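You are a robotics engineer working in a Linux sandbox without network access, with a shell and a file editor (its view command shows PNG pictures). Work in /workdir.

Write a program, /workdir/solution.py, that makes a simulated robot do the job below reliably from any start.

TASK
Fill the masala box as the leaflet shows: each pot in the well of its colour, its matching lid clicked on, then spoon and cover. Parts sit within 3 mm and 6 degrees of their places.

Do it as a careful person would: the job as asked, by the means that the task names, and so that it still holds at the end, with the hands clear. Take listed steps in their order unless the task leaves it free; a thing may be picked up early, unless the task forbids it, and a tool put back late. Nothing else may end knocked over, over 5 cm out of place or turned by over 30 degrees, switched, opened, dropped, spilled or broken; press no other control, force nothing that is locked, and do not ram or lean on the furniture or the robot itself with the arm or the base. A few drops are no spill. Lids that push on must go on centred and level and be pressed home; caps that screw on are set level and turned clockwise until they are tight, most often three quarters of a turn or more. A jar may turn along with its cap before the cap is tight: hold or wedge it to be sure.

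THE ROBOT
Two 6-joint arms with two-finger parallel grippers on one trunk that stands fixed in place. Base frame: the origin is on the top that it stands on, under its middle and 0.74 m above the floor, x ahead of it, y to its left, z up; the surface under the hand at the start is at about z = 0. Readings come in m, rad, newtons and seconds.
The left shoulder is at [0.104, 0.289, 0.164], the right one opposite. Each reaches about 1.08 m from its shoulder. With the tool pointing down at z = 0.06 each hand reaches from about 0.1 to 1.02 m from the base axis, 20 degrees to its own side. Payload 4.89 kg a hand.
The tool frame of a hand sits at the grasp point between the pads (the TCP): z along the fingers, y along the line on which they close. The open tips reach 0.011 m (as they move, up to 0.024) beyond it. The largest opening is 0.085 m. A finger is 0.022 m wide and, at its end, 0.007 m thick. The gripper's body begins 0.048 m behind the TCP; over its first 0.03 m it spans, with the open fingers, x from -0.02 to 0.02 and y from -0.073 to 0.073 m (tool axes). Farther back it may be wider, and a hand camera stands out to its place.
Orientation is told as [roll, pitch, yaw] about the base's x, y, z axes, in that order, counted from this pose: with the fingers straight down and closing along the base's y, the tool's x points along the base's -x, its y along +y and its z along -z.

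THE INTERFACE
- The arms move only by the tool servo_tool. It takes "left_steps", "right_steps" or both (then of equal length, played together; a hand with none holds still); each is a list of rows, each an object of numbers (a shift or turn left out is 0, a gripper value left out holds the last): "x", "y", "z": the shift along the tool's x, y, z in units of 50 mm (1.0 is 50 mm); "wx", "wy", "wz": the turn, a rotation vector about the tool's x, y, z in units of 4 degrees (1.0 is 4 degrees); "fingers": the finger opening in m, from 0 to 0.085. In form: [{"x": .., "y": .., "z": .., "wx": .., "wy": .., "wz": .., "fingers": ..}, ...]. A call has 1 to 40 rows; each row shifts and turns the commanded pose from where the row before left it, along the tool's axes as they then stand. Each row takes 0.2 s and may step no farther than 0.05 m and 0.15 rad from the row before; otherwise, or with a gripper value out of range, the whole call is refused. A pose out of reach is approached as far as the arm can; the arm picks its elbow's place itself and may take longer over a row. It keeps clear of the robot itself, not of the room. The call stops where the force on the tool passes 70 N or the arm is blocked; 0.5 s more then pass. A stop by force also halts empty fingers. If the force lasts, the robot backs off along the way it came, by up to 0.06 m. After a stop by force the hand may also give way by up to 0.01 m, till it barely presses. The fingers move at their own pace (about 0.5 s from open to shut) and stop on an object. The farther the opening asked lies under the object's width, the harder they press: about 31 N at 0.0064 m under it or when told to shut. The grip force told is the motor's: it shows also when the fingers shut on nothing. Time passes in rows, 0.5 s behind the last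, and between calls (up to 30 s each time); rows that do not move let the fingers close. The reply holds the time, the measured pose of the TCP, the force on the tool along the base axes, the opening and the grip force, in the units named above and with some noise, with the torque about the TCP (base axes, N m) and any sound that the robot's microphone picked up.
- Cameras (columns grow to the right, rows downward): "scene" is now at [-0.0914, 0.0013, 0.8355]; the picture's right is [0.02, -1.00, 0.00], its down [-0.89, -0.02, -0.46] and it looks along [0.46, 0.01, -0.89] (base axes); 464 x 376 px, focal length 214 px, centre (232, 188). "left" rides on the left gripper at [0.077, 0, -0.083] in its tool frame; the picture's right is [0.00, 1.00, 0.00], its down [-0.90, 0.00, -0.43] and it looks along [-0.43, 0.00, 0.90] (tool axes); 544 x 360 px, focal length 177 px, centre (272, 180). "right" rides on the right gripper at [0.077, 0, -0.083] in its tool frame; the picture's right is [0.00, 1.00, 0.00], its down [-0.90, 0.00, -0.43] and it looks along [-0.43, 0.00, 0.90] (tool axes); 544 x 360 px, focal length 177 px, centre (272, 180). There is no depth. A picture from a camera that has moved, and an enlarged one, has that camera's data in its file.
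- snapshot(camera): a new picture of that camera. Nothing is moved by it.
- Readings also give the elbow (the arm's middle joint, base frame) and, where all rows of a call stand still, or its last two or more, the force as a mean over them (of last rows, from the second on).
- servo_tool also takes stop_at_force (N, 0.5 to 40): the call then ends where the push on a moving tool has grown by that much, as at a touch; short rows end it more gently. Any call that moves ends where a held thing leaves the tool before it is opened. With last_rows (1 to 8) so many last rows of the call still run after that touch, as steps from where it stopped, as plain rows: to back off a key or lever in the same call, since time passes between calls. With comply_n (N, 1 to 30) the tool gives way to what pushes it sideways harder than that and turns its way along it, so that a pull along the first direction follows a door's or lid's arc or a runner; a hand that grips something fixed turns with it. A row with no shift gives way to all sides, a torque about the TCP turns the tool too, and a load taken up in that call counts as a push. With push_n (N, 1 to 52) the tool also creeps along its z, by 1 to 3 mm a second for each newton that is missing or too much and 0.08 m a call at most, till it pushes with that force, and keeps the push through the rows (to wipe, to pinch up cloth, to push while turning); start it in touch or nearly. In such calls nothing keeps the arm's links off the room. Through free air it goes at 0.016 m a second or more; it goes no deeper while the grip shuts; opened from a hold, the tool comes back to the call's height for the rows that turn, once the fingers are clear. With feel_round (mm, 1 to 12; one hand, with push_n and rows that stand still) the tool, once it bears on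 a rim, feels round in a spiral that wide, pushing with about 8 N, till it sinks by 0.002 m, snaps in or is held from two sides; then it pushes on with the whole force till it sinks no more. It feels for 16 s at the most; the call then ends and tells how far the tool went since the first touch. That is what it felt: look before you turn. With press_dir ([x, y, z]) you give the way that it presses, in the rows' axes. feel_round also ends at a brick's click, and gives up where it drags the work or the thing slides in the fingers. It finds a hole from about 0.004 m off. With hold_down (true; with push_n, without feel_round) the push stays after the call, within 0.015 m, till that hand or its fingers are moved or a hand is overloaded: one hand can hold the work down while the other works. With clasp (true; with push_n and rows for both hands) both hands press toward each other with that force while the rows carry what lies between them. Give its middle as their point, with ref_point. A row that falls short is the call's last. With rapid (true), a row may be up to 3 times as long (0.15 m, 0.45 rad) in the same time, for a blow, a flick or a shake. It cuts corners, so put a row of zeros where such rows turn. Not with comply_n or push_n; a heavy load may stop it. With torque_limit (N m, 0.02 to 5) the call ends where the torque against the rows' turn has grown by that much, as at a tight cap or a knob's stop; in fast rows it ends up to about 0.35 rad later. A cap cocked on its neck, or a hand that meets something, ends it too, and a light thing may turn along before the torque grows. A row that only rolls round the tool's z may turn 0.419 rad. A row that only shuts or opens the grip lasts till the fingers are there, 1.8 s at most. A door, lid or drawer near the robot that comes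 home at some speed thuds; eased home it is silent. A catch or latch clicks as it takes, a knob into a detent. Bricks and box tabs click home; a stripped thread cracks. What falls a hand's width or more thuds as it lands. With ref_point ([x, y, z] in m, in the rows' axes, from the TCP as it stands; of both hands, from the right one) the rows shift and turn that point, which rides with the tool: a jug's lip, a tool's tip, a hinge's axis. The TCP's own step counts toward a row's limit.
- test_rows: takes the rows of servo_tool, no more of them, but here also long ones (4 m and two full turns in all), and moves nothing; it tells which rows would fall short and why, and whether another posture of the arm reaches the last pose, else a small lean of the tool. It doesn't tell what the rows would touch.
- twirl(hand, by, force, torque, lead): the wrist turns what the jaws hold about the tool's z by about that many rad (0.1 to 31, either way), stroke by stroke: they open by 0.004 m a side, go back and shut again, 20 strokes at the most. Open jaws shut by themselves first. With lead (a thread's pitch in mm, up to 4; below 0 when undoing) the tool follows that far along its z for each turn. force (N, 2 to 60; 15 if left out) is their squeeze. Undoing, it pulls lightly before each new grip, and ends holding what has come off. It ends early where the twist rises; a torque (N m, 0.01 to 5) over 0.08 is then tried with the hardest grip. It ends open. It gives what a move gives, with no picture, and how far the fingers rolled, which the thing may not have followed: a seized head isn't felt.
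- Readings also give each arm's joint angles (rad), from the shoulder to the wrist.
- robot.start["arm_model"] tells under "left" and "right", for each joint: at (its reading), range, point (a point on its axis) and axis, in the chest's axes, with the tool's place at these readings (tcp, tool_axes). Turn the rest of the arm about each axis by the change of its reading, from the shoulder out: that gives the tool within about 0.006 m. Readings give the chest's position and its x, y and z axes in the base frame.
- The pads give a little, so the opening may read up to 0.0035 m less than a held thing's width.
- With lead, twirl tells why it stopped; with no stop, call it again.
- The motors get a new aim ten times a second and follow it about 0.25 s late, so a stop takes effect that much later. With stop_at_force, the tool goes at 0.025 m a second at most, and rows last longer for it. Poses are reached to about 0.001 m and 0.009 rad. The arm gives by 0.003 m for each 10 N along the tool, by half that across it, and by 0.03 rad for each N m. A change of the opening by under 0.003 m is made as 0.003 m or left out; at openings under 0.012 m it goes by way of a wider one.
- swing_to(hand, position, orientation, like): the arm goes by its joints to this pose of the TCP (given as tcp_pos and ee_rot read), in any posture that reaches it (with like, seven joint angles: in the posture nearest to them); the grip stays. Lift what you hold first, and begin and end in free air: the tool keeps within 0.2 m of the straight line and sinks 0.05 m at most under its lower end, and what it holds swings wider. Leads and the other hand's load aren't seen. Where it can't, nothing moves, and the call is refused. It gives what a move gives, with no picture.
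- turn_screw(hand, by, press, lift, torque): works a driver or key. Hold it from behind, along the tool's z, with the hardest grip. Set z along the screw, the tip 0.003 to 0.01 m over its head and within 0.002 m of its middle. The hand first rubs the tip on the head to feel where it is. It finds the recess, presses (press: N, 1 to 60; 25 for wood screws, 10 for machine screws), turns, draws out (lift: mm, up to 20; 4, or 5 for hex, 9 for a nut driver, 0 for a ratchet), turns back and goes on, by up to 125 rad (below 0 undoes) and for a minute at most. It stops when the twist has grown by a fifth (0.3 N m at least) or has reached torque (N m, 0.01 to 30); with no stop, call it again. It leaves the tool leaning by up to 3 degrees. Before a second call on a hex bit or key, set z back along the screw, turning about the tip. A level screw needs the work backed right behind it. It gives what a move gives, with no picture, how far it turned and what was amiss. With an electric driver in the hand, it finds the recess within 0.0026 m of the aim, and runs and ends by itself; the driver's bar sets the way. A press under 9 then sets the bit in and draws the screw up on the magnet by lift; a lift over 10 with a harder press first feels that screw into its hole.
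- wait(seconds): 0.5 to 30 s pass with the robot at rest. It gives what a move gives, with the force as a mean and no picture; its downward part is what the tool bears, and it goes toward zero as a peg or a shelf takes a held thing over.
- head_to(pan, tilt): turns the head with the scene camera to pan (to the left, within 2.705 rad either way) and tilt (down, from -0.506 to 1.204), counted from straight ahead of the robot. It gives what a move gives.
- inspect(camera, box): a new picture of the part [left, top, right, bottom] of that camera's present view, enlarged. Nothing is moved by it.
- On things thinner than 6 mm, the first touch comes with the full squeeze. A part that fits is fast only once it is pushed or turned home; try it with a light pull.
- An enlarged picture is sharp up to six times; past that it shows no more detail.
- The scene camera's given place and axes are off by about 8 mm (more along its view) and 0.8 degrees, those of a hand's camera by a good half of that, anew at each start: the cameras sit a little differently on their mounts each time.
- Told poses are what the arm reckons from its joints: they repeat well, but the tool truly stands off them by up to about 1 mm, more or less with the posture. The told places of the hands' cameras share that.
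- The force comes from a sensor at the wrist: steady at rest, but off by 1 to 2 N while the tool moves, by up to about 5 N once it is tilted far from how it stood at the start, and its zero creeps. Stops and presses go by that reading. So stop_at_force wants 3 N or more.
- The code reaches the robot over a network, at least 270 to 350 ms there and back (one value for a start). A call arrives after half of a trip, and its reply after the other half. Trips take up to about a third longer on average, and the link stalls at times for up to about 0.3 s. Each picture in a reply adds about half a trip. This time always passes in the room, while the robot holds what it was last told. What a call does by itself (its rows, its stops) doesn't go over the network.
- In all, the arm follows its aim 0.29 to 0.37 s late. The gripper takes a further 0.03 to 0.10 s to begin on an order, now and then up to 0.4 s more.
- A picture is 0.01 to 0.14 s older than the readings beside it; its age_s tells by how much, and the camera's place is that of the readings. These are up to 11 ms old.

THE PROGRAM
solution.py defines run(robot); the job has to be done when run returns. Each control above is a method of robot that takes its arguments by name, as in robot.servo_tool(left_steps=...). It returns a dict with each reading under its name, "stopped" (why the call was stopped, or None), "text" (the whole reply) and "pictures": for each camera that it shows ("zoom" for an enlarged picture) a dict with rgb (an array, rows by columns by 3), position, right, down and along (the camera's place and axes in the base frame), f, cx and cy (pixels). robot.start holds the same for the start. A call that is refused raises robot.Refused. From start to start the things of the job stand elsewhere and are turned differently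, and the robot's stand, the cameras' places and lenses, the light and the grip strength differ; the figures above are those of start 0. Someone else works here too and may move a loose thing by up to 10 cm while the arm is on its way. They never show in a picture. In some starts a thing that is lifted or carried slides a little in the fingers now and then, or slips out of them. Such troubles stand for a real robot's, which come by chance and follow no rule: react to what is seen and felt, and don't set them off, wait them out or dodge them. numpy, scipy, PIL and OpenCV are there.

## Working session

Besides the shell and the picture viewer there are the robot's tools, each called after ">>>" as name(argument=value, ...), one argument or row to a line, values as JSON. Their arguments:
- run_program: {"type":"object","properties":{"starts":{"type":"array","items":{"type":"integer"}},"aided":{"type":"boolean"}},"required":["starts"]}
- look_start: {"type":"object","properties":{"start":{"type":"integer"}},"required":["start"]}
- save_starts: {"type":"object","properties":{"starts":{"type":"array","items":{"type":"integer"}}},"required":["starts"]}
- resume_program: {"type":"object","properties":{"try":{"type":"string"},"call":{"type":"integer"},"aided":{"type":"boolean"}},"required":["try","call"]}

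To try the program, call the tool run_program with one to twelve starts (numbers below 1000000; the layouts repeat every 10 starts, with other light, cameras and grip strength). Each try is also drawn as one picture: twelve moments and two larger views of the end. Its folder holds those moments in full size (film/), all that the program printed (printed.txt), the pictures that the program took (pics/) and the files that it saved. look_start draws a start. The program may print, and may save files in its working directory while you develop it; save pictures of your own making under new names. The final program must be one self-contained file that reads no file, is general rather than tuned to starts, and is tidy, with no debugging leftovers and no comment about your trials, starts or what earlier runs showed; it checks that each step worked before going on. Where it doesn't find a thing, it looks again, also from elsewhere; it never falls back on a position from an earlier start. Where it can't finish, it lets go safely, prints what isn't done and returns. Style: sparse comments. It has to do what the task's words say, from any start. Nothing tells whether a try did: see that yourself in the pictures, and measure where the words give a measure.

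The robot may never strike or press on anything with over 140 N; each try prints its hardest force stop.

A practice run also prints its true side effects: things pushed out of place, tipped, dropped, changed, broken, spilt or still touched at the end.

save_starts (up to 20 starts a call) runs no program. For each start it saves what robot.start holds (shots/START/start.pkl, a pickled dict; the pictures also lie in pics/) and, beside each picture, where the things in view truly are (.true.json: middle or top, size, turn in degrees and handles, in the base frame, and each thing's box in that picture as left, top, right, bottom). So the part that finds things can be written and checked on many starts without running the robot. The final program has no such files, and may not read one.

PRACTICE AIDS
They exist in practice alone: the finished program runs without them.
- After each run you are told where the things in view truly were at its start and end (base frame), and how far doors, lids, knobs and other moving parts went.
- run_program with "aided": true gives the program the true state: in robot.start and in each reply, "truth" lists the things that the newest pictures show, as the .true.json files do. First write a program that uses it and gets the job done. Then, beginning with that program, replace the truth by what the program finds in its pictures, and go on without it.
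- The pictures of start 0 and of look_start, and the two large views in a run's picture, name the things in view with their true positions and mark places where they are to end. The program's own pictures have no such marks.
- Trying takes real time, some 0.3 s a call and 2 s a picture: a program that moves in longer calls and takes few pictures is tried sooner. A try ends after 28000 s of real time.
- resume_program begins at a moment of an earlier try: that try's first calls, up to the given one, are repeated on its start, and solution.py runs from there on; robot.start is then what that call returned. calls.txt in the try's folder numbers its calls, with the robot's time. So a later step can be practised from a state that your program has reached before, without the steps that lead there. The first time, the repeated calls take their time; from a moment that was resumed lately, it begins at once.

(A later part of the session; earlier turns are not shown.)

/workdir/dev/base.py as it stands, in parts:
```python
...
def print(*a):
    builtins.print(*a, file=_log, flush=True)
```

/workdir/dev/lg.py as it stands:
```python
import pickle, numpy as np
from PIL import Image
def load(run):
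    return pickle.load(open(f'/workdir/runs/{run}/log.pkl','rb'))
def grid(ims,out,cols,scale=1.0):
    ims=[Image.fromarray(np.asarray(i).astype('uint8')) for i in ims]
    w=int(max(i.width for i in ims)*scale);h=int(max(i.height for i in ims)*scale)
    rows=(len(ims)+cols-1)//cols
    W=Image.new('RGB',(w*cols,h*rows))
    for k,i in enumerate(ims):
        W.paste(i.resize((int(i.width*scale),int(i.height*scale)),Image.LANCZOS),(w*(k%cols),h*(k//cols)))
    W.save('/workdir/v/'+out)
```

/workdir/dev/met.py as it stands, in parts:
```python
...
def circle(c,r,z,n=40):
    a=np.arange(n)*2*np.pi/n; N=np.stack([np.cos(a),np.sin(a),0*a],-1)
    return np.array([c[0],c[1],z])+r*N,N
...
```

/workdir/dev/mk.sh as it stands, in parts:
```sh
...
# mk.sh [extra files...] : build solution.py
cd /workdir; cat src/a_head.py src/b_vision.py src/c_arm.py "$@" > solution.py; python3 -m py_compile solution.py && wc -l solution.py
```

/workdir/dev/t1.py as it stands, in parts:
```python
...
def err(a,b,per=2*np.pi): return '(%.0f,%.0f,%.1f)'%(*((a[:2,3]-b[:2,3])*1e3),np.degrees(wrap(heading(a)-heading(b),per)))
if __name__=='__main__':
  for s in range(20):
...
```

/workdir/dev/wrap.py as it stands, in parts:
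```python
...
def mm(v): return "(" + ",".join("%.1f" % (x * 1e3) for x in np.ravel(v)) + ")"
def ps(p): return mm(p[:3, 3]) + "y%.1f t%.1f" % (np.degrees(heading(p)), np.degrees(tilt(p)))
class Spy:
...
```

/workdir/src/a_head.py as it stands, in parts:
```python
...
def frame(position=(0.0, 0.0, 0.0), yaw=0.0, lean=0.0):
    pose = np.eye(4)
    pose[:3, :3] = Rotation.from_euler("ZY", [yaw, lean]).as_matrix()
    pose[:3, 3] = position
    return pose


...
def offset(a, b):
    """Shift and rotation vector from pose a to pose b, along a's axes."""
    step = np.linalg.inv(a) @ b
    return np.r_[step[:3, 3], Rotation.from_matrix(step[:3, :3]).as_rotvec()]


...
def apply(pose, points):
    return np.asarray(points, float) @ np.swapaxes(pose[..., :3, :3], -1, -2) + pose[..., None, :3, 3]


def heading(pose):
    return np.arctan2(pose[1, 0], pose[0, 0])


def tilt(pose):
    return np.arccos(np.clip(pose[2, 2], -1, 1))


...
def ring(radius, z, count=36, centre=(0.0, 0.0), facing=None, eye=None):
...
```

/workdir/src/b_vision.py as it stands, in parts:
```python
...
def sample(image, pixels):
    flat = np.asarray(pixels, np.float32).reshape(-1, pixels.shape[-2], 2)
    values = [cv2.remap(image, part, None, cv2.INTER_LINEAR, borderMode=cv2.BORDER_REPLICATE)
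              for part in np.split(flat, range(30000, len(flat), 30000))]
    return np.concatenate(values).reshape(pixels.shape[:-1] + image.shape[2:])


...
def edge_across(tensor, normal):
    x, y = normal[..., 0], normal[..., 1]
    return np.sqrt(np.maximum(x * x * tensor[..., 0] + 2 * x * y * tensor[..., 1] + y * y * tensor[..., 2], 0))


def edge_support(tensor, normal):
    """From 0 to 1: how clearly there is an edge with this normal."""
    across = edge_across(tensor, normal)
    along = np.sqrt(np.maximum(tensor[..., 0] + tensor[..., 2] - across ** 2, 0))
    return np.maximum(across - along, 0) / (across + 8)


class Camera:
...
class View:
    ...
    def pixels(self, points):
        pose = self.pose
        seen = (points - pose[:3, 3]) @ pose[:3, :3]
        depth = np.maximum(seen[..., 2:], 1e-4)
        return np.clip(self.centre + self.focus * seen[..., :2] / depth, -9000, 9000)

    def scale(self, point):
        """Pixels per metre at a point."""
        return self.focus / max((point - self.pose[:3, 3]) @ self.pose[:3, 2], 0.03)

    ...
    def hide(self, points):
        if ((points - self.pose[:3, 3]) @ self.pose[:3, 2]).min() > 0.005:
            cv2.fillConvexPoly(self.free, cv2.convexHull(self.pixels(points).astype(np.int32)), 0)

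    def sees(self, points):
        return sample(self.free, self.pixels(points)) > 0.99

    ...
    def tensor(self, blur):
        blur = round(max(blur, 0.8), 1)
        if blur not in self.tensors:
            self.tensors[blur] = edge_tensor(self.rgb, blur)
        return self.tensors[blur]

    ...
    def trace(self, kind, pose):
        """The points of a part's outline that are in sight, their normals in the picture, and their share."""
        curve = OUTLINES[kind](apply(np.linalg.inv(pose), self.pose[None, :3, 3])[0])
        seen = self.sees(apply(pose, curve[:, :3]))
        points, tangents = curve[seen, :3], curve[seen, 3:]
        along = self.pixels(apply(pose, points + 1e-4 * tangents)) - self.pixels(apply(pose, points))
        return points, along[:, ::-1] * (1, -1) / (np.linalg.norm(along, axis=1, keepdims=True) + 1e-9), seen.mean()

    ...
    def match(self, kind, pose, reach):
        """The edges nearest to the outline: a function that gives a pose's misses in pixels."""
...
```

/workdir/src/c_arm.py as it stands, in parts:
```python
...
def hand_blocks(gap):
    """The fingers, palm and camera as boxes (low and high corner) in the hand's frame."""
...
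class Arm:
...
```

```bash
cd /workdir; cat > dev/show.sh <<'E'
#!/bin/bash
sed -E 's/  mv / mv /; s/\{"?.?(left|right)(_mean| joints).*$//; s/stopped in row ([0-9]+) \([a-z]+ hand\): the force on the tool changed.*/STOP row \1/; s/\{.name.: [^,]*, //; s/.size.: \[[^]]*\], //; s/ +/ /g' "$@"
E
chmod +x dev/show.sh; dev/show.sh runs/010_start0/dev.txt | awk 'NR>112' | grep -v "lid z ([0-9.]*) $" | grep -v "tip z ([0-9.]*) $" | cut -c1-170; grep -n -i -E "sound|click|heard" runs/010_start0/dev.txt | cut -c1-700 | head -5; grep "^\[22 " runs/010_start0/dev.txt | head -1
```

```text
[77 133s] mv l 3 (400.2,-76.7,78.8) [-0. -0. -0.76] F [-1.3, 0.4, 18.8] gap 0.0528 31.0 
[78 133s] TRUTH yellow spice lid 'centre': [0.4, -0.077, 0.064], 'yaw': 1.0, 'tilt': 0, 'foot_top_z': [0.058, 0.07]}
[79 136s] mv l 1 (400.1,-76.6,79.1) [-0. -0. -0.76] F [-0.1, 0.0, 0.4] gap 0.0655 0.1 
[80 137s] mv l 2 (399.7,-76.2,141.6) [-0. 0.01 -0.76] F [0.0, 0.6, -0.2] gap 0.0655 0.1 
[81 137s] fit 81 lid (400.5,-78.6,57.7)y0.0 t0.0 q0.73 moved (1.7,-1.0,-0.3)
[81 137s] TRUTH yellow spice lid 'centre': [0.4, -0.077, 0.064], 'yaw': 1.0, 'tilt': 0, 'foot_top_z': [0.058, 0.071]}
[82 142s] mv l 18 (316.9,173.2,96.1) [0. 0. 0.79] F [0.0, 0.5, 1.1] gap 0.0688 0.1 
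[83 142s] fit 83 lid (318.8,171.9,3.1)y45.0 t0.0 q0.85 moved (0.8,-1.1,-0.9)
[84 145s] mv l 2 (317.8,171.9,46.5) [0. 0. 0.79] F [-0.1, 0.3, 0.2] gap 0.0688 0.0 
[85 146s] mv l 1 {'stop_at_force': 5} (317.7,171.9,26.5) [0. 0. 0.79] F [0.2, -0.4, 0.4] gap 0.0688 0.0 
[86 146s] fit 86 lid (318.7,172.0,3.5)y45.0 t0.0 q0.80 moved (-0.1,0.1,-0.5)
[86 146s] held before (1.7,-1.1,-22.5)y-0.1 t0.2
[87 149s] mv l 1 (317.6,171.9,26.4) [0. 0. 0.79] F [0.1, -0.1, 0.5] gap 0.0528 30.4 
[88 151s] mv l 2 (316.7,171.9,105.6) [0. 0. 0.79] F [0.0, 0.9, 0.2] gap 0.0528 31.0 
[89 151s] fit 89 lid (318.4,171.5,83.3)y45.0 t0.2 q0.79 moved (-0.2,-0.8,0.2)
[89 151s] held after (1.7,-1.7,-22.2)y-0.0 t0.4
[89 151s] TRUTH red spice lid 'centre': [0.317, 0.172, 0.09], 'yaw': 90.0, 'tilt': 0, 'foot_top_z': [0.084, 0.096]}
[90 154s] mv l 9 (365.6,-43.3,96.1) [0. 0.01 0.82] F [0.1, -0.2, 0.5] gap 0.0528 30.7 
[91 154s] fit 91 box (331.4,-9.2,0.0)y-178.4 t0.0 q0.64 moved (0.5,0.2,0.0)
[92 156s] mv l 3 (331.1,-79.6,91.8) [0. 0.01 0.81] F [0.1, 0.5, 0.4] gap 0.0528 30.5 
[92 156s] residual (0.2,0.3,0.5,-2.7,-1.1,0.8)
[93 158s] mv l 8 {'stop_at_force': 3} (331.5,-79.7,86.4) [0. 0.01 0.81] F [0.0, 0.5, 0.1] gap 0.0528 30.5 STOP row 5
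[93 158s] lid z (64.1)
[94 160s] mv l 1 (331.5,-79.7,86.6) [0. 0.01 0.81] F [0.2, 0.2, 0.3] gap 0.0655 0.1 
[95 161s] mv l 2 (331.2,-79.5,157.1) [0. 0.01 0.81] F [0.1, 0.2, -0.3] gap 0.0655 0.0 
[96 161s] fit 96 lid (332.7,-78.8,57.2)y0.0 t0.0 q0.65 moved (-0.6,0.4,-3.8)
[96 161s] TRUTH red spice lid 'centre': [0.332, -0.078, 0.064], 'yaw': 91.0, 'tilt': 0, 'foot_top_z': [0.058, 0.071]}
[97 163s] mv l 2 (333.6,-78.8,105.9) [0. 0. 0.81] F [0.4, -0.1, 0.6] gap 0.0 24.6 
[98 166s] mv l 11 {'stop_at_force': 3} (333.2,-78.6,94.1) [-0. 0. 0.81] F [0.0, 0.4, 1.2] gap 0.0 21.0 STOP row 9
[99 168s] mv l 3 (333.2,-78.7,94.1) [-0. 0. 0.81] F [0.1, 0.5, 2.6] gap 0.0 21.0 
[100 169s] mv l 3 (333.3,-78.8,94.0) [-0. 0. 0.81] F [-0.3, 1.0, 5.1] gap 0.0 21.1 
[101 171s] mv l 3 (333.5,-79.0,93.9) [-0. 0. 0.81] F [-0.5, 1.3, 7.7] gap 0.0 21.2 
[102 173s] mv l 3 (333.9,-79.3,93.7) [-0. 0. 0.81] F [-1.0, 1.7, 9.7] gap 0.0 21.2 
[103 174s] mv l 3 (334.1,-79.3,93.6) [-0. 0. 0.81] F [-1.6, -0.1, 12.1] gap 0.0 21.0 
[104 176s] mv l 3 (334.2,-79.2,93.6) [-0. 0. 0.81] F [-1.2, 0.5, 11.9] gap 0.0 20.7 
[105 177s] mv l 3 (334.1,-79.2,93.5) [-0.01 0. 0.81] F [-0.1, 0.5, 14.0] gap 0.0 21.1 
[106 179s] mv l 3 (334.2,-79.3,93.4) [-0.01 0. 0.81] F [-0.2, 1.2, 16.5] gap 0.0 20.7 
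[107 181s] mv l 3 (334.2,-79.6,93.0) [-0.01 0. 0.81] F [-0.8, 1.1, 18.0] gap 0.0 20.7 
[108 182s] mv l 3 (334.1,-79.5,92.3) [-0.01 0. 0.81] F [-1.5, 2.4, 19.7] gap 0.0 21.1 
[109 184s] mv l 3 (334.5,-79.6,92.3) [-0.01 0. 0.81] F [-2.9, 1.8, 21.2] gap 0.0 21.0 
[110 186s] mv l 3 (334.5,-79.7,92.3) [-0.01 0. 0.81] F [-1.5, 2.7, 23.1] gap 0.0 20.6 
[111 187s] mv l 3 (334.6,-79.7,92.2) [-0.01 0. 0.81] F [-1.9, 3.2, 25.7] gap 0.0 20.9 
[112 189s] mv l 3 (334.7,-79.8,92.3) [-0.01 0. 0.81] F [-2.4, 3.4, 28.1] gap 0.0 20.7 
[113 190s] mv l 3 (334.9,-79.8,92.3) [-0.01 0. 0.81] F [-2.7, 4.4, 30.4] gap 0.0 20.6 
[114 192s] mv l 3 (335.1,-79.8,92.2) [-0.01 0. 0.81] F [-2.7, 5.1, 32.6] gap 0.0 21.0 
[115 194s] mv l 2 (333.9,-79.2,147.8) [-0. 0. 0.81] F [0.0, 0.1, 0.0] gap 0.0 25.1 
[116 195s] mv l 1 (333.8,-79.4,147.8) [-0. 0. 0.81] F [-0.2, -0.1, -0.2] gap 0.066 0.2 
[117 195s] fit 117 lid (334.0,-79.5,55.7)y0.0 t0.0 q0.65 moved (0.7,-0.2,-5.3)
[117 195s] TRUTH red spice lid 'centre': [0.333, -0.078, 0.063], 'yaw': 91.0, 'tilt': 0, 'foot_top_z': [0.057, 0.069]}
[118 202s] mv l 24 (279.5,406.8,106.0) [0. 0. 0.] F [0.0, 0.1, 0.4] gap 0.03 0.1 
[119 202s] fit 119 spoon (283.0,405.4,4.1)y-0.0 t0.0 q0.74 moved (1.0,-1.6,0.1)
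[120 204s] mv l 2 (282.3,406.1,55.2) [0.01 0. 0. ] F [0.2, 0.0, 0.1] gap 0.03 0.0 
[121 205s] mv l 1 {'stop_at_force': 5} (282.2,406.0,55.1) [0.01 0. 0. ] F [0.2, 0.2, 0.0] gap 0.03 0.0 {'left hand out of reach, approached as far as the arm can': "row 1
[122 205s] fit 122 spoon (283.2,405.5,3.9)y-0.0 t0.0 q0.74 moved (0.2,0.0,-0.1)
[122 205s] held before (1.1,-0.9,-51.2)y-0.0 t0.5
[123 207s] mv l 1 (282.2,406.0,55.1) [0.01 0. 0. ] F [0.2, 0.1, -0.1] gap 0.0 23.8 
[124 209s] mv l 3 (282.0,405.8,135.9) [0.01 0.01 0. ] F [0.0, -0.2, -0.3] gap 0.0 23.9 
[125 209s] fit 125 spoon (282.3,405.4,79.2)y-0.4 t16.2 q0.49 moved (-0.3,0.0,-5.5)
[125 209s] held after (0.7,-1.1,-56.5)y-0.2 t16.8
[125 209s] TRUTH wooden spice spoon 'centre': [0.282, 0.407, 0.011], 'yaw': 0.0, 'tilt': 0, 'foot_top_z': [0.004, 0.018]}
[126 217s] mv l 33 (231.9,52.8,114.4) [ 0. 0.29 -3.11] F [-0.4, -0.9, 0.3] gap 0.0 23.6 
[127 217s] fit 127 box (330.8,-9.2,0.0)y-178.4 t0.0 q0.71 moved (-0.7,-0.0,0.0)
[128 219s] mv l 3 (278.6,54.1,101.8) [ 0. 0.29 -3.11] F [-0.2, -0.8, 0.6] gap 0.0 23.9 
[128 219s] residual (0.1,-0.5,0.6,4.0,5.7,-1.2)
[130 223s] mv l 9 {'stop_at_force': 3} (279.0,54.2,83.7) [ 0. 0.29 -3.11] F [-0.4, -0.4, 0.5] gap 0.0 23.8 
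[130 223s] spoon at (294.3,55.6,29.3)y-178.3 t0.4
[131 224s] mv l 1 (279.0,54.1,83.7) [ 0. 0.29 -3.11] F [-0.4, -0.6, 0.0] gap 0.026 0.1 
[132 226s] mv l 2 (279.6,53.5,153.9) [-0. 0.28 -3.11] F [-0.3, -0.6, -0.2] gap 0.026 0.0 
[133 226s] fit 133 spoon (294.2,58.0,39.9)y-177.3 t0.0 q0.29 moved (0.3,2.3,1.9)
[133 226s] TRUTH wooden spice spoon 'centre': [0.282, 0.407, 0.011], 'yaw': 0.0, 'tilt': 0, 'foot_top_z': [0.004, 0.018]}
[134 234s] mv l 32 (329.7,449.1,301.4) [0. 0. 0.] F [0.0, -0.3, -0.2] gap 0.026 0.1 
[135 238s] mv r 17 (304.1,-54.5,170.8) [ 0. 0. -0.9] F [-0.3, 0.1, -0.3] gap 0.0852 0.0 
[137 242s] mv r 11 (351.6,-8.8,131.5) [-0. 0. -0.01] F [0.0, 0.5, 0.0] gap 0.0852 0.0 
[139 246s] mv r 12 (291.4,28.5,170.2) [-0. -0. 1.2] F [0.1, -0.4, -0.2] gap 0.0852 0.0 
[141 249s] mv r 5 (384.5,-8.9,130.8) [0. 0. 1.2] F [-0.2, 0.2, 0.1] gap 0.0852 0.0 
[142 249s] fit 136 box (329.2,-10.8,1.4)y-178.6 t0.7 q0.68 moved (-1.5,-1.6,1.4)
[142 249s] fit 138 box (331.6,-11.0,1.3)y-178.6 t0.6 q0.71 moved (0.8,-1.7,1.3)
[142 249s] fit 140 box (333.1,-9.7,1.7)y-178.5 t0.6 q0.69 moved (2.4,-0.5,1.7)
[142 249s] fit 142 box (333.4,-9.0,0.8)y-178.6 t0.7 q0.72 moved (2.6,0.3,0.8)
[142 249s] calib (0.1,-2.7,0.6,-7.6,9.3,-0.8) (331.0,-8.9,0.0)y-178.3 t0.0 [0.68, 0.71, 0.69, 0.72]
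[143 254s] mv r 15 (353.3,-296.8,199.2) [ 0.01 -0. -0. ] F [-0.2, 0.4, -0.2] gap 0.0499 0.0 
[144 254s] fit 144 cover (354.5,-297.7,2.8)y0.1 t0.0 q0.54 moved (0.5,-0.7,2.8)
[145 256s] mv r 3 (353.6,-297.8,117.4) [ 0. -0. -0.] F [-0.5, 0.0, -0.2] gap 0.0499 0.0 
[146 258s] mv r 1 {'stop_at_force': 5} (354.0,-297.8,87.2) [ 0. -0. -0.] F [-0.2, 0.5, -0.1] gap 0.0499 0.1 
[148 261s] mv r 1 (353.7,-297.7,87.2) [ 0. -0. 0.] F [0.2, -0.2, 0.0] gap 0.03 30.8 
[149 263s] mv r 6 (353.4,-297.6,171.5) [ 0. -0. 0.] F [0.0, 0.3, -5.3] gap 0.03 30.5 
[150 263s] fit 150 cover (352.8,-300.0,84.4)y0.3 t1.1 q0.52 moved (-1.0,-2.0,0.1)
[150 263s] TRUTH masala box cover 'centre': [0.354, -0.298, 0.126], 'yaw': -90.0, 'tilt': 0, 'foot_top_z': [0.084, 0.167]}
[150 263s] held (-0.7,-2.7,-87.0)y0.4 t1.1
[151 267s] mv r 11 (331.5,-7.5,172.0) [ 0.02 -0.01 0.02] F [-0.2, -0.1, -4.8] gap 0.03 30.8 
[152 267s] fit 152 cover (331.8,-9.7,84.6)y1.9 t0.7 q0.52 moved (0.3,-1.0,-0.1)
[152 267s] fit 152 box (331.2,-8.9,0.0)y-178.3 t0.0 q0.53 moved (0.1,-0.1,0.0)
[153 270s] mv r 9 {'stop_at_force': 5} (331.7,-7.7,132.9) [ 0.02 -0.01 0.02] F [0.0, 0.3, -4.6] gap 0.03 30.5 
[155 274s] mv r 16 {'stop_at_force': 8} (331.6,-8.0,107.1) [ 0.01 -0.01 0.03] F [0.1, 0.6, -2.6] gap 0.03 30.6 STOP row 12
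[155 274s] cover at (331.7,-9.7,20.1)y1.9 t0.4
[157 276s] mv r 1 (331.6,-8.2,107.2) [ 0.02 -0.01 0.03] F [0.2, 0.4, -0.2] gap 0.0499 0.1 
[158 278s] mv r 4 (331.9,-9.2,227.4) [ 0.02 -0.01 0.02] F [-0.1, 0.1, -0.5] gap 0.0499 0.1 
[159 278s] fit 159 cover (332.0,-8.7,22.6)y-178.3 t0.0 q0.56 moved (0.9,0.2,2.6)
[159 278s] TRUTH masala box cover 'centre': [0.332, -0.008, 0.062], 'yaw': -88.0, 'tilt': 0, 'foot_top_z': [0.02, 0.103]}
[159 278s] TRUTH masala box base 'centre': [0.331, -0.008, 0.022], 'yaw': -178.0, 'tilt': 0, 'foot_top_z': [0.0, 0.043]}
117:[79 136s]   mv l 1  (400.1,-76.6,79.1) [-0.   -0.   -0.76] F [-0.1, 0.0, 0.4] gap 0.0655 0.1  {'left_mean force': [-0.1, -0.17, 0.62], 'right_mean force': [0.0, 0.22, 0.03], "left joints allow a turn about the tool's z of": [2.967, -2.967], 'heard': 'snap'}
162:[108 182s]   mv l 3  (334.1,-79.5,92.3) [-0.01  0.    0.81] F [-1.5, 2.4, 19.7] gap 0.0 21.1  {'left_mean force': [-1.81, 2.3, 19.73], 'right_mean force': [-0.06, 0.23, -0.01], "left joints allow a turn about the tool's z of": [4.712, -1.396], 'heard': 'snap'}
[22 43s]   mv l 15 {'stop_at_force': 5} (398.1,-74.9,94.2) [-0.   -0.04 -0.75] F [-1.5, -0.3, -0.9] gap 0.046 30.9 stopped in row 5 (left hand): the force on the tool changed by as much as was asked; the commanded pose now lies on the row's line, as far along as the tool got {"left joints allow a turn about the tool's z of": [2.967, -2.967], 'stopped in row 5 (left hand)': "the force on the tool changed by as much as was asked; the commanded pose now lies on the row's line, as far along as the tool got"}
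```

```bash
cd /workdir/dev; cat > vw.py <<'E'
import sys,time,pickle,glob
from lg import grid
exec(''.join(open('/workdir/src/'+f).read() for f in ('a_head.py','b_vision.py','c_arm.py')))
np.set_printoptions(precision=1,suppress=True,linewidth=200)
def mm(v): return "(" + ",".join("%.1f" % (x * 1e3) for x in np.ravel(v)) + ")"
def ps(p): return mm(p[:3, 3]) + "y%.1f t%.1f" % (np.degrees(heading(p)), np.degrees(tilt(p)))
def tp(t): return frame((*t['centre'][:2],t['foot_top_z'][0]),np.radians(t['yaw']))
class Run:
    def __init__(s,name):
        d=pickle.load(open(f'/workdir/runs/{name}/views.pkl','rb')); s.e={e['n']:e for e in d['views']}; s.fits=d['fits']
    def view(s,n,cam=None):
        e=s.e[n]
        if cam is None:
            cam=Camera(); cam.mount=e['mount']; cam.wood=e['wood']
        t=e['told']
        v=View(dict(rgb=cv2.imdecode(e['jpg'],1),position=t[:3,3],right=t[:3,0],down=t[:3,1],along=t[:3,2],f=e['f'],cx=e['c'][0],cy=e['c'][1]),cam)
        v.hand,v.gap,v.truth,v.n=e['hand'],e['gap'],e['truth'],n
        if v.hand is not None:
            for low, high in hand_blocks(v.gap)[:-1]:
                v.hide(apply(v.hand, list(itertools.product(*zip(low - 0.0007, np.minimum(high + 0.0007, 0.08))))))
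        return v
    def of(s,n): return [f for f in s.fits if f['n']==n]
def draw(v,items,k=1.5,gamma=0.8):
    im=cv2.resize((255*(v.rgb/255.)**gamma).astype(np.uint8),None,fx=k,fy=k,interpolation=cv2.INTER_CUBIC)
    for c in cv2.findContours((v.free>0.5).astype(np.uint8),cv2.RETR_LIST,cv2.CHAIN_APPROX_SIMPLE)[0]: cv2.polylines(im,[((c+.5)*k).astype(np.int32)],True,(0,120,255),1)
    for kind,pose in items:
        P=apply(pose,v.trace(kind,pose)[0]) if isinstance(kind,str) else apply(pose,kind)
        for u in (v.pixels(P)+.5)*k-.5: cv2.circle(im,tuple(np.round(u*16).astype(int)),16,(0,255,0),-1,cv2.LINE_AA,4)
    cv2.putText(im,str(v.n),(5,20),0,0.7,(0,255,255),2)
    return im
if __name__=='__main__':
    r=Run(sys.argv[1]); cols=int(sys.argv[2]); k=float(sys.argv[3]); ims=[]
    for n in map(int,sys.argv[4:]):
        v=r.view(n); F=r.of(n)
        if F: v.free=np.unpackbits(F[-1]['free'])[:v.free.size].reshape(v.free.shape).astype(np.float32)
        ims.append(draw(v,[(f['kind'],f['pose']) for f in F],k))
    grid(ims,'a.png',cols)
E
python3 vw.py 010_start0 2 1.5 14 17 38 51
```

```text
(no output)
```

View /workdir/v/a.png

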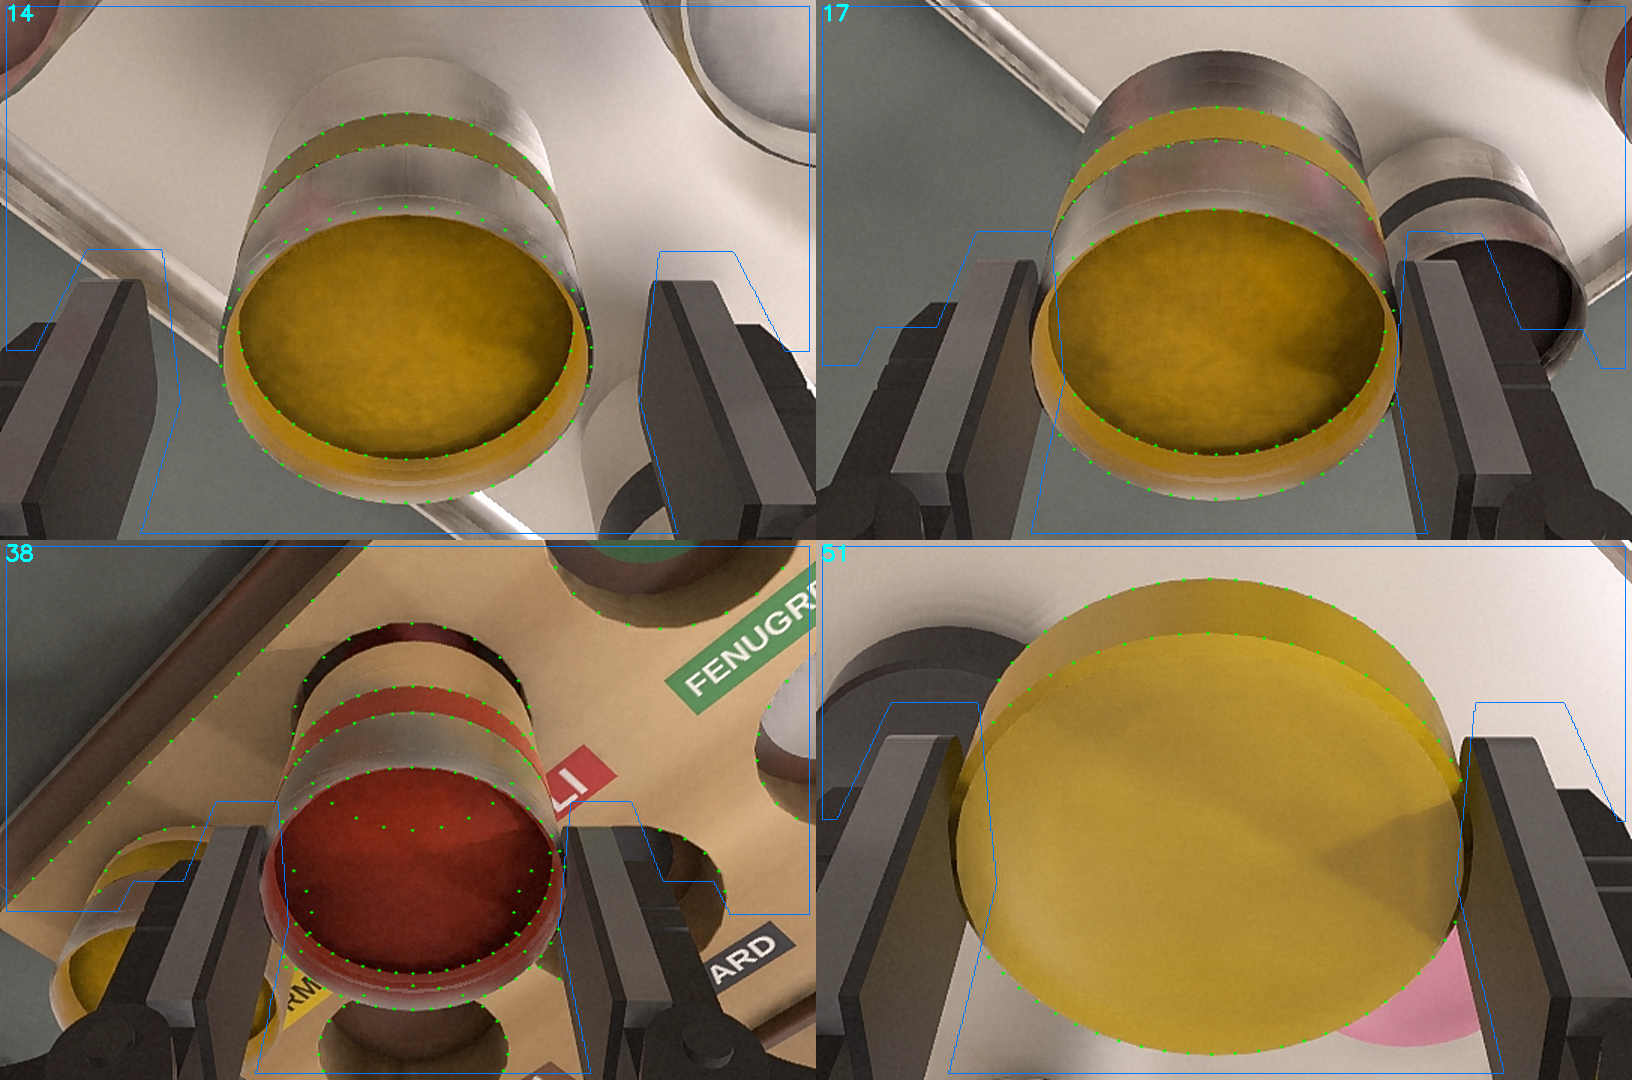

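```bash
cd /workdir/dev; cat > t4.py <<'E'
from vw import *
class Rb: pass
for s in (0,1,2,13):
    rb=Rb(); rb.start=pickle.load(open(f'../shots/{s}/start.pkl','rb'))
    for side in ('left','right'):
        a=Arm(rb,side); print(s,side,mm(a.eye[:3,3]),(a.eye[:3,:3].T.ravel()*1000), a.lens.focus)
r=Run('010_start0')
for n in (11,14,17,38): print(n,ps(r.e[n]['hand']), mm(offset(np.eye(4),r.e[n]['mount'])))
E
python3 t4.py
```

```text
0 left (-76.9,-1.3,82.3) [   1.3 1000.    -1.   902.3   -0.7  431.2  431.2   -1.4 -902.3] 177.4
0 right (-76.6,-1.1,83.0) [   1.1 1000.    -0.6  902.2   -0.7  431.3  431.3   -1.  -902.2] 177.4
1 left (-77.8,-0.7,82.5) [   0.6 1000.    -1.3  902.4    0.   430.8  430.8   -1.4 -902.4] 177.4
1 right (-77.0,-0.5,81.0) [   0.3 1000.    -1.8  901.9    0.5  431.9  431.9   -1.8 -901.9] 177.4
2 left (-76.8,1.2,82.2) [  -1.6 1000.     0.6  901.9    1.2  431.9  431.9    1.3 -901.9] 177.4
2 right (-76.7,0.7,82.9) [  -1.9 1000.     1.5  902.     1.   431.7  431.7    2.1 -902. ] 177.4
13 left (-75.7,-0.4,82.1) [  -0.  1000.    -0.6  902.9    0.3  429.8  429.8   -0.5 -902.9] 177.4
13 right (-76.1,-0.3,82.9) [  -0.6 1000.     0.3  902.8    0.4  430.1  430.1    0.5 -902.8] 177.4
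11 (458.3,329.0,131.6)y45.0 t0.0 (1.2,-2.0,-3.9,3.9,1.3,-2.7)
14 (458.7,327.4,62.8)y45.0 t0.0 (1.2,-2.0,-3.9,3.9,1.3,-2.7)
17 (458.4,327.4,142.6)y45.0 t0.0 (1.2,-2.0,-3.9,3.9,1.3,-2.7)
38 (331.2,-78.0,101.4)y46.6 t2.3 (1.2,-2.0,-3.9,3.9,1.3,-2.7)
```

```bash
cd /workdir/dev; cat > t4.py <<'E'
from vw import *
from lg import load
import re
M=np.eye(4); M[:3,:3]=np.transpose([[0,1,0],[0.9023,0,0.4312],[0.4312,0,-0.9023]]); M[:3,3]=(-0.077,0,0.083)
r=Run('010_start0'); last={}
for l in open('../runs/010_start0/dev.txt'):
    m=re.match(r'\[(\d+) \d+s\]\s+mv (\w).*?\(([-\d.,]+)\) \[(.*?)\]',l)
    if m: last[int(m[1])]=(m[2],np.array(m[3].split(','),float)/1e3,np.array(m[4].split(),float))
for n,e in r.e.items():
    if n-1 in last and n%3==0:
        s,p,rot=last[n-1]; H=e['told']@np.linalg.inv(M)
        print(n,s,mm(p),rot,'cam-read',mm(H[:3,3]-p))
for s in range(0,20,2):
    d=pickle.load(open(f'../shots/{s}/start.pkl','rb')); out=[]
    for side in ('left','right'):
        v=View(d['pictures'][side],Camera()); H=v.told@np.linalg.inv(M)
        out+=[mm(H[:3,3]-d[side+'_tcp_pos']),mm(Rotation.from_matrix(H[:3,:3]).as_rotvec()-d[side+'_ee_rot']), 'model',mm(np.add(d['arm_model'][side]['tcp'],d['chest position'])-d[side+'_tcp_pos'])]
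    print(s,*out)
E
python3 t4.py
```

```text
3 l (304.1,38.7,169.7) [-0.   0.   0.9] cam-read (-0.1,-1.5,-0.9)
9 l (384.7,-8.7,129.9) [ 0.   0.  -1.2] cam-read (0.2,-1.3,-1.1)
21 l (398.9,-74.6,101.3) [-0.  -0.  -0.8] cam-read (0.2,-1.4,-1.0)
36 l (366.5,-41.8,135.6) [ 0.  -0.   0.8] cam-read (0.2,-0.8,-0.6)
45 l (247.2,251.0,97.1) [-0.   0.   0.8] cam-read (0.3,-1.4,-0.9)
48 l (248.4,249.7,26.8) [0.  0.  0.8] cam-read (0.1,-1.2,-0.8)
51 l (248.7,249.5,106.9) [0.  0.  0.8] cam-read (0.2,-1.4,-0.9)
78 l (400.2,-76.7,78.8) [-0.  -0.  -0.8] cam-read (0.1,-1.3,-0.8)
81 l (399.7,-76.2,141.6) [-0.   0.  -0.8] cam-read (-0.1,-1.3,-1.4)
96 l (331.2,-79.5,157.1) [0.  0.  0.8] cam-read (0.5,-1.3,-1.1)
117 l (333.8,-79.4,147.8) [-0.   0.   0.8] cam-read (0.3,-1.3,-1.0)
129 l (278.6,54.1,101.8) [ 0.   0.3 -3.1] cam-read (0.5,-1.2,-0.8)
138 r (351.6,-8.8,131.5) [-0.  0. -0.] cam-read (0.3,-1.4,-0.2)
144 r (353.3,-296.8,199.2) [ 0. -0. -0.] cam-read (0.2,-0.8,0.3)
147 r (354.0,-297.8,87.2) [ 0. -0. -0.] cam-read (0.4,-0.9,-0.1)
150 r (353.4,-297.6,171.5) [ 0. -0.  0.] cam-read (0.3,-0.9,-0.1)
156 r (331.6,-8.0,107.1) [ 0. -0.  0.] cam-read (0.5,-1.0,-0.1)
159 r (331.9,-9.2,227.4) [ 0. -0.  0.] cam-read (0.3,-0.9,0.0)
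0 (0.1,-1.5,-0.7) (-1.0,-0.0,-1.3) model (-0.2,0.0,0.4) (0.4,-1.2,0.0) (-0.6,-0.1,-1.1) model (0.0,0.0,0.2)
2 (0.3,1.4,-0.7) (0.6,-0.8,1.6) model (-0.3,-0.1,0.2) (0.3,1.0,-0.1) (1.5,-0.5,1.9) model (-0.3,-0.1,-0.0)
4 (-1.2,0.6,-1.0) (0.1,0.9,0.2) model (0.4,-0.1,-0.1) (-1.1,0.5,-0.3) (0.7,0.7,1.3) model (0.1,0.1,-0.1)
6 (-0.4,-0.8,-0.6) (0.2,-1.1,-0.5) model (0.0,0.1,0.1) (-0.3,-0.4,-0.1) (-0.7,-1.4,0.3) model (-0.1,0.0,0.0)
8 (0.8,-0.2,-0.7) (-0.4,1.4,-1.3) model (0.1,0.0,0.2) (0.5,-0.1,-0.3) (0.8,1.6,-1.6) model (0.1,0.0,0.2)
10 (-1.2,-0.6,-0.9) (0.1,0.6,-1.0) model (-0.1,-0.2,0.0) (-0.6,-0.4,-0.2) (1.1,0.4,-0.2) model (-0.1,0.0,0.1)
12 (-0.5,1.2,-0.7) (-1.0,-0.7,-0.3) model (-0.2,0.0,-0.0) (-0.4,0.5,-0.0) (-2.5,-0.6,-0.2) model (-0.3,0.0,0.0)
14 (-0.8,0.3,-1.0) (0.5,2.3,-1.3) model (0.2,-0.1,0.1) (-0.6,0.0,-0.5) (1.8,2.3,0.6) model (0.2,-0.2,-0.2)
16 (0.7,-0.5,-1.0) (-0.5,3.1,-0.2) model (0.3,0.0,0.1) (0.3,-0.5,-0.4) (-0.8,2.0,0.0) model (-0.1,0.0,0.0)
18 (-1.3,-0.1,-1.1) (-1.7,0.4,-2.4) model (-0.1,0.3,0.0) (-0.6,-0.5,-0.0) (-1.7,0.9,-2.2) model (-0.1,0.2,0.1)
```

```bash
cd /workdir/dev; cat > t5.py <<'E'
from vw import *
r=Run('010_start0')
# radial/height edge profiles for upright pots
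def prof(v,pose,rad,z,facing,var):
    eye=apply(np.linalg.inv(pose),v.pose[None,:3,3])[0]; out=[]
    T=v.tensor(0.8)
    for d in np.arange(-20,21)*1e-4:
        c=ring(rad+(d if var=='r' else 0),z+(d if var=='z' else 0),96,facing=facing,eye=eye)
        c=c[v.sees(apply(pose,c[:,:3]))]
        al=v.pixels(apply(pose,c[:,:3]+1e-4*c[:,3:]))-v.pixels(apply(pose,c[:,:3])); nn=al[:,::-1]*(1,-1)/np.linalg.norm(al,axis=1,keepdims=True)
        out.append(edge_support(sample(T,v.pixels(apply(pose,c[:,:3]))),nn).mean())
    return np.array(out)
import itertools
def rings(g,eye):
    return [ring(g[0],0.046,64,facing=1,eye=eye),ring(g[1],0.046,64,facing=-1,eye=eye),ring(g[2],g[3],64,facing=-1,eye=eye),ring(g[4],g[5],64,facing=1,eye=eye),ring(g[4],g[6],64,facing=1,eye=eye),ring(g[7],0.0,64,facing=1,eye=eye)]
V=[r.view(n) for n in (11,14,17,28,31,34,26,43)]
P0=[r.of(v.n)[0]['pose'] for v in V]
z0=[0.004,0.004,None,0.004,0.004,None,0.020,0.020]
g=np.array([0.0222,0.023,0.0215,0.0395,0.023,0.031,0.022,0.0228])
X=np.array([[*(p@[0,0,0.035,1])[:2],z if z else p[2,3]] for p,z in zip(P0,z0)])
for reach in (0.001,0.0007,0.0005,0.0004):
    data=[]
    for v,x,z in zip(V,X,z0):
        pose=frame(x); eye=apply(np.linalg.inv(pose),v.pose[None,:3,3])[0]; R=rings(g,eye)
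        for k,c in enumerate(R):
            if z==0.02 and k>=4: continue
            ang=np.arctan2(c[:,1],c[:,0]); pts=apply(pose,c[:,:3]); ok=v.sees(pts); c,ang,pts=c[ok],ang[ok],pts[ok]
            u=v.pixels(pts); al=v.pixels(apply(pose,c[:,:3]+1e-4*c[:,3:]))-u; nn=al[:,::-1]*(1,-1)/np.linalg.norm(al,axis=1,keepdims=True)
            w=reach*v.scale(x); sh=np.linspace(-w,w,41); S=edge_across(sample(v.tensor(0.8),u[:,None]+sh[:,None]*nn[:,None]),nn[:,None]); pk=S.argmax(1); ok=(pk>0)&(pk<40)&(S.max(1)>12)
            data.append((V.index(v),k,ang[ok],(u+sh[pk,None]*nn)[ok],nn[ok]))
    def res(a,split=False):
        g=a[:8]; X=a[8:].reshape(-1,3); out=[]
        for i,k,ang,q,nn in data:
            rad,z=[(g[0],.046),(g[1],.046),(g[2],g[3]),(g[4],g[5]),(g[4],g[6]),(g[7],0)][k]
            out.append(((V[i].pixels(X[i]+np.c_[rad*np.cos(ang),rad*np.sin(ang),np.full(len(ang),z)])-q)*nn).sum(1))
        if split: return out
        return np.concatenate(out+[[(x[2]-z)*3000 for x,z in zip(X,z0) if z]])
    a=least_squares(res,np.r_[g,X.ravel()],loss='cauchy',f_scale=0.5,x_scale=1e-3).x; g=a[:8]; X=a[8:].reshape(-1,3)
    print(np.round(g*1e3,2).tolist())
print(X*1e3)
o=res(a,True)
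for k in range(6): print(k,[ '%d:%.2f'%(len(e),np.median(abs(e))) for e,d in zip(o,data) if d[1]==k and len(e)])
ims=[]
for v,x in list(zip(V,X))[1:5:3]+list(zip(V,X))[5:7]:
    eye=apply(np.linalg.inv(frame(x)),v.pose[None,:3,3])[0]; ims.append(draw(v,[(np.vstack(rings(g,eye))[::2,:3],frame(x))],1.5))
grid(ims,'a.png',2)
E
python3 t5.py
```

```text
[21.46, 22.81, 21.26, 39.88, 22.94, 31.83, 22.28, 22.09]
[21.37, 22.84, 21.26, 39.97, 22.93, 32.02, 22.5, 22.01]
[21.33, 22.86, 21.25, 40.02, 22.91, 32.07, 22.55, 21.96]
[21.3, 22.86, 21.24, 40.03, 22.88, 32.08, 22.56, 21.91]
[[459.6 327.3   4. ]
 [459.6 327.4   3.7]
 [460.1 326.7  83. ]
 [388.5 406.    4.3]
 [388.5 405.7   3.9]
 [388.  405.4  83.4]
 [399.4 -78.4  19.7]
 [332.2 -79.6  19.9]]
0 ['22:0.22', '23:0.27', '22:0.16', '16:0.29', '23:0.24', '20:0.51', '22:0.21', '18:0.34']
1 ['31:0.24', '31:0.53', '20:1.06', '27:0.31', '27:0.29', '20:0.69', '26:0.48', '26:0.41']
2 ['33:0.21', '34:0.16', '29:0.17', '32:0.23', '35:0.14', '29:0.24', '33:0.22', '33:0.15']
3 ['21:0.18', '22:0.22', '22:0.18', '20:0.29', '22:0.18', '21:0.21', '20:0.35', '21:0.22']
4 ['20:0.34', '22:0.26', '22:0.26', '20:0.20', '22:0.31', '20:0.27']
5 ['4:1.26', '11:0.97', '18:0.92', '17:0.69', '18:0.58', '16:0.72']
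```

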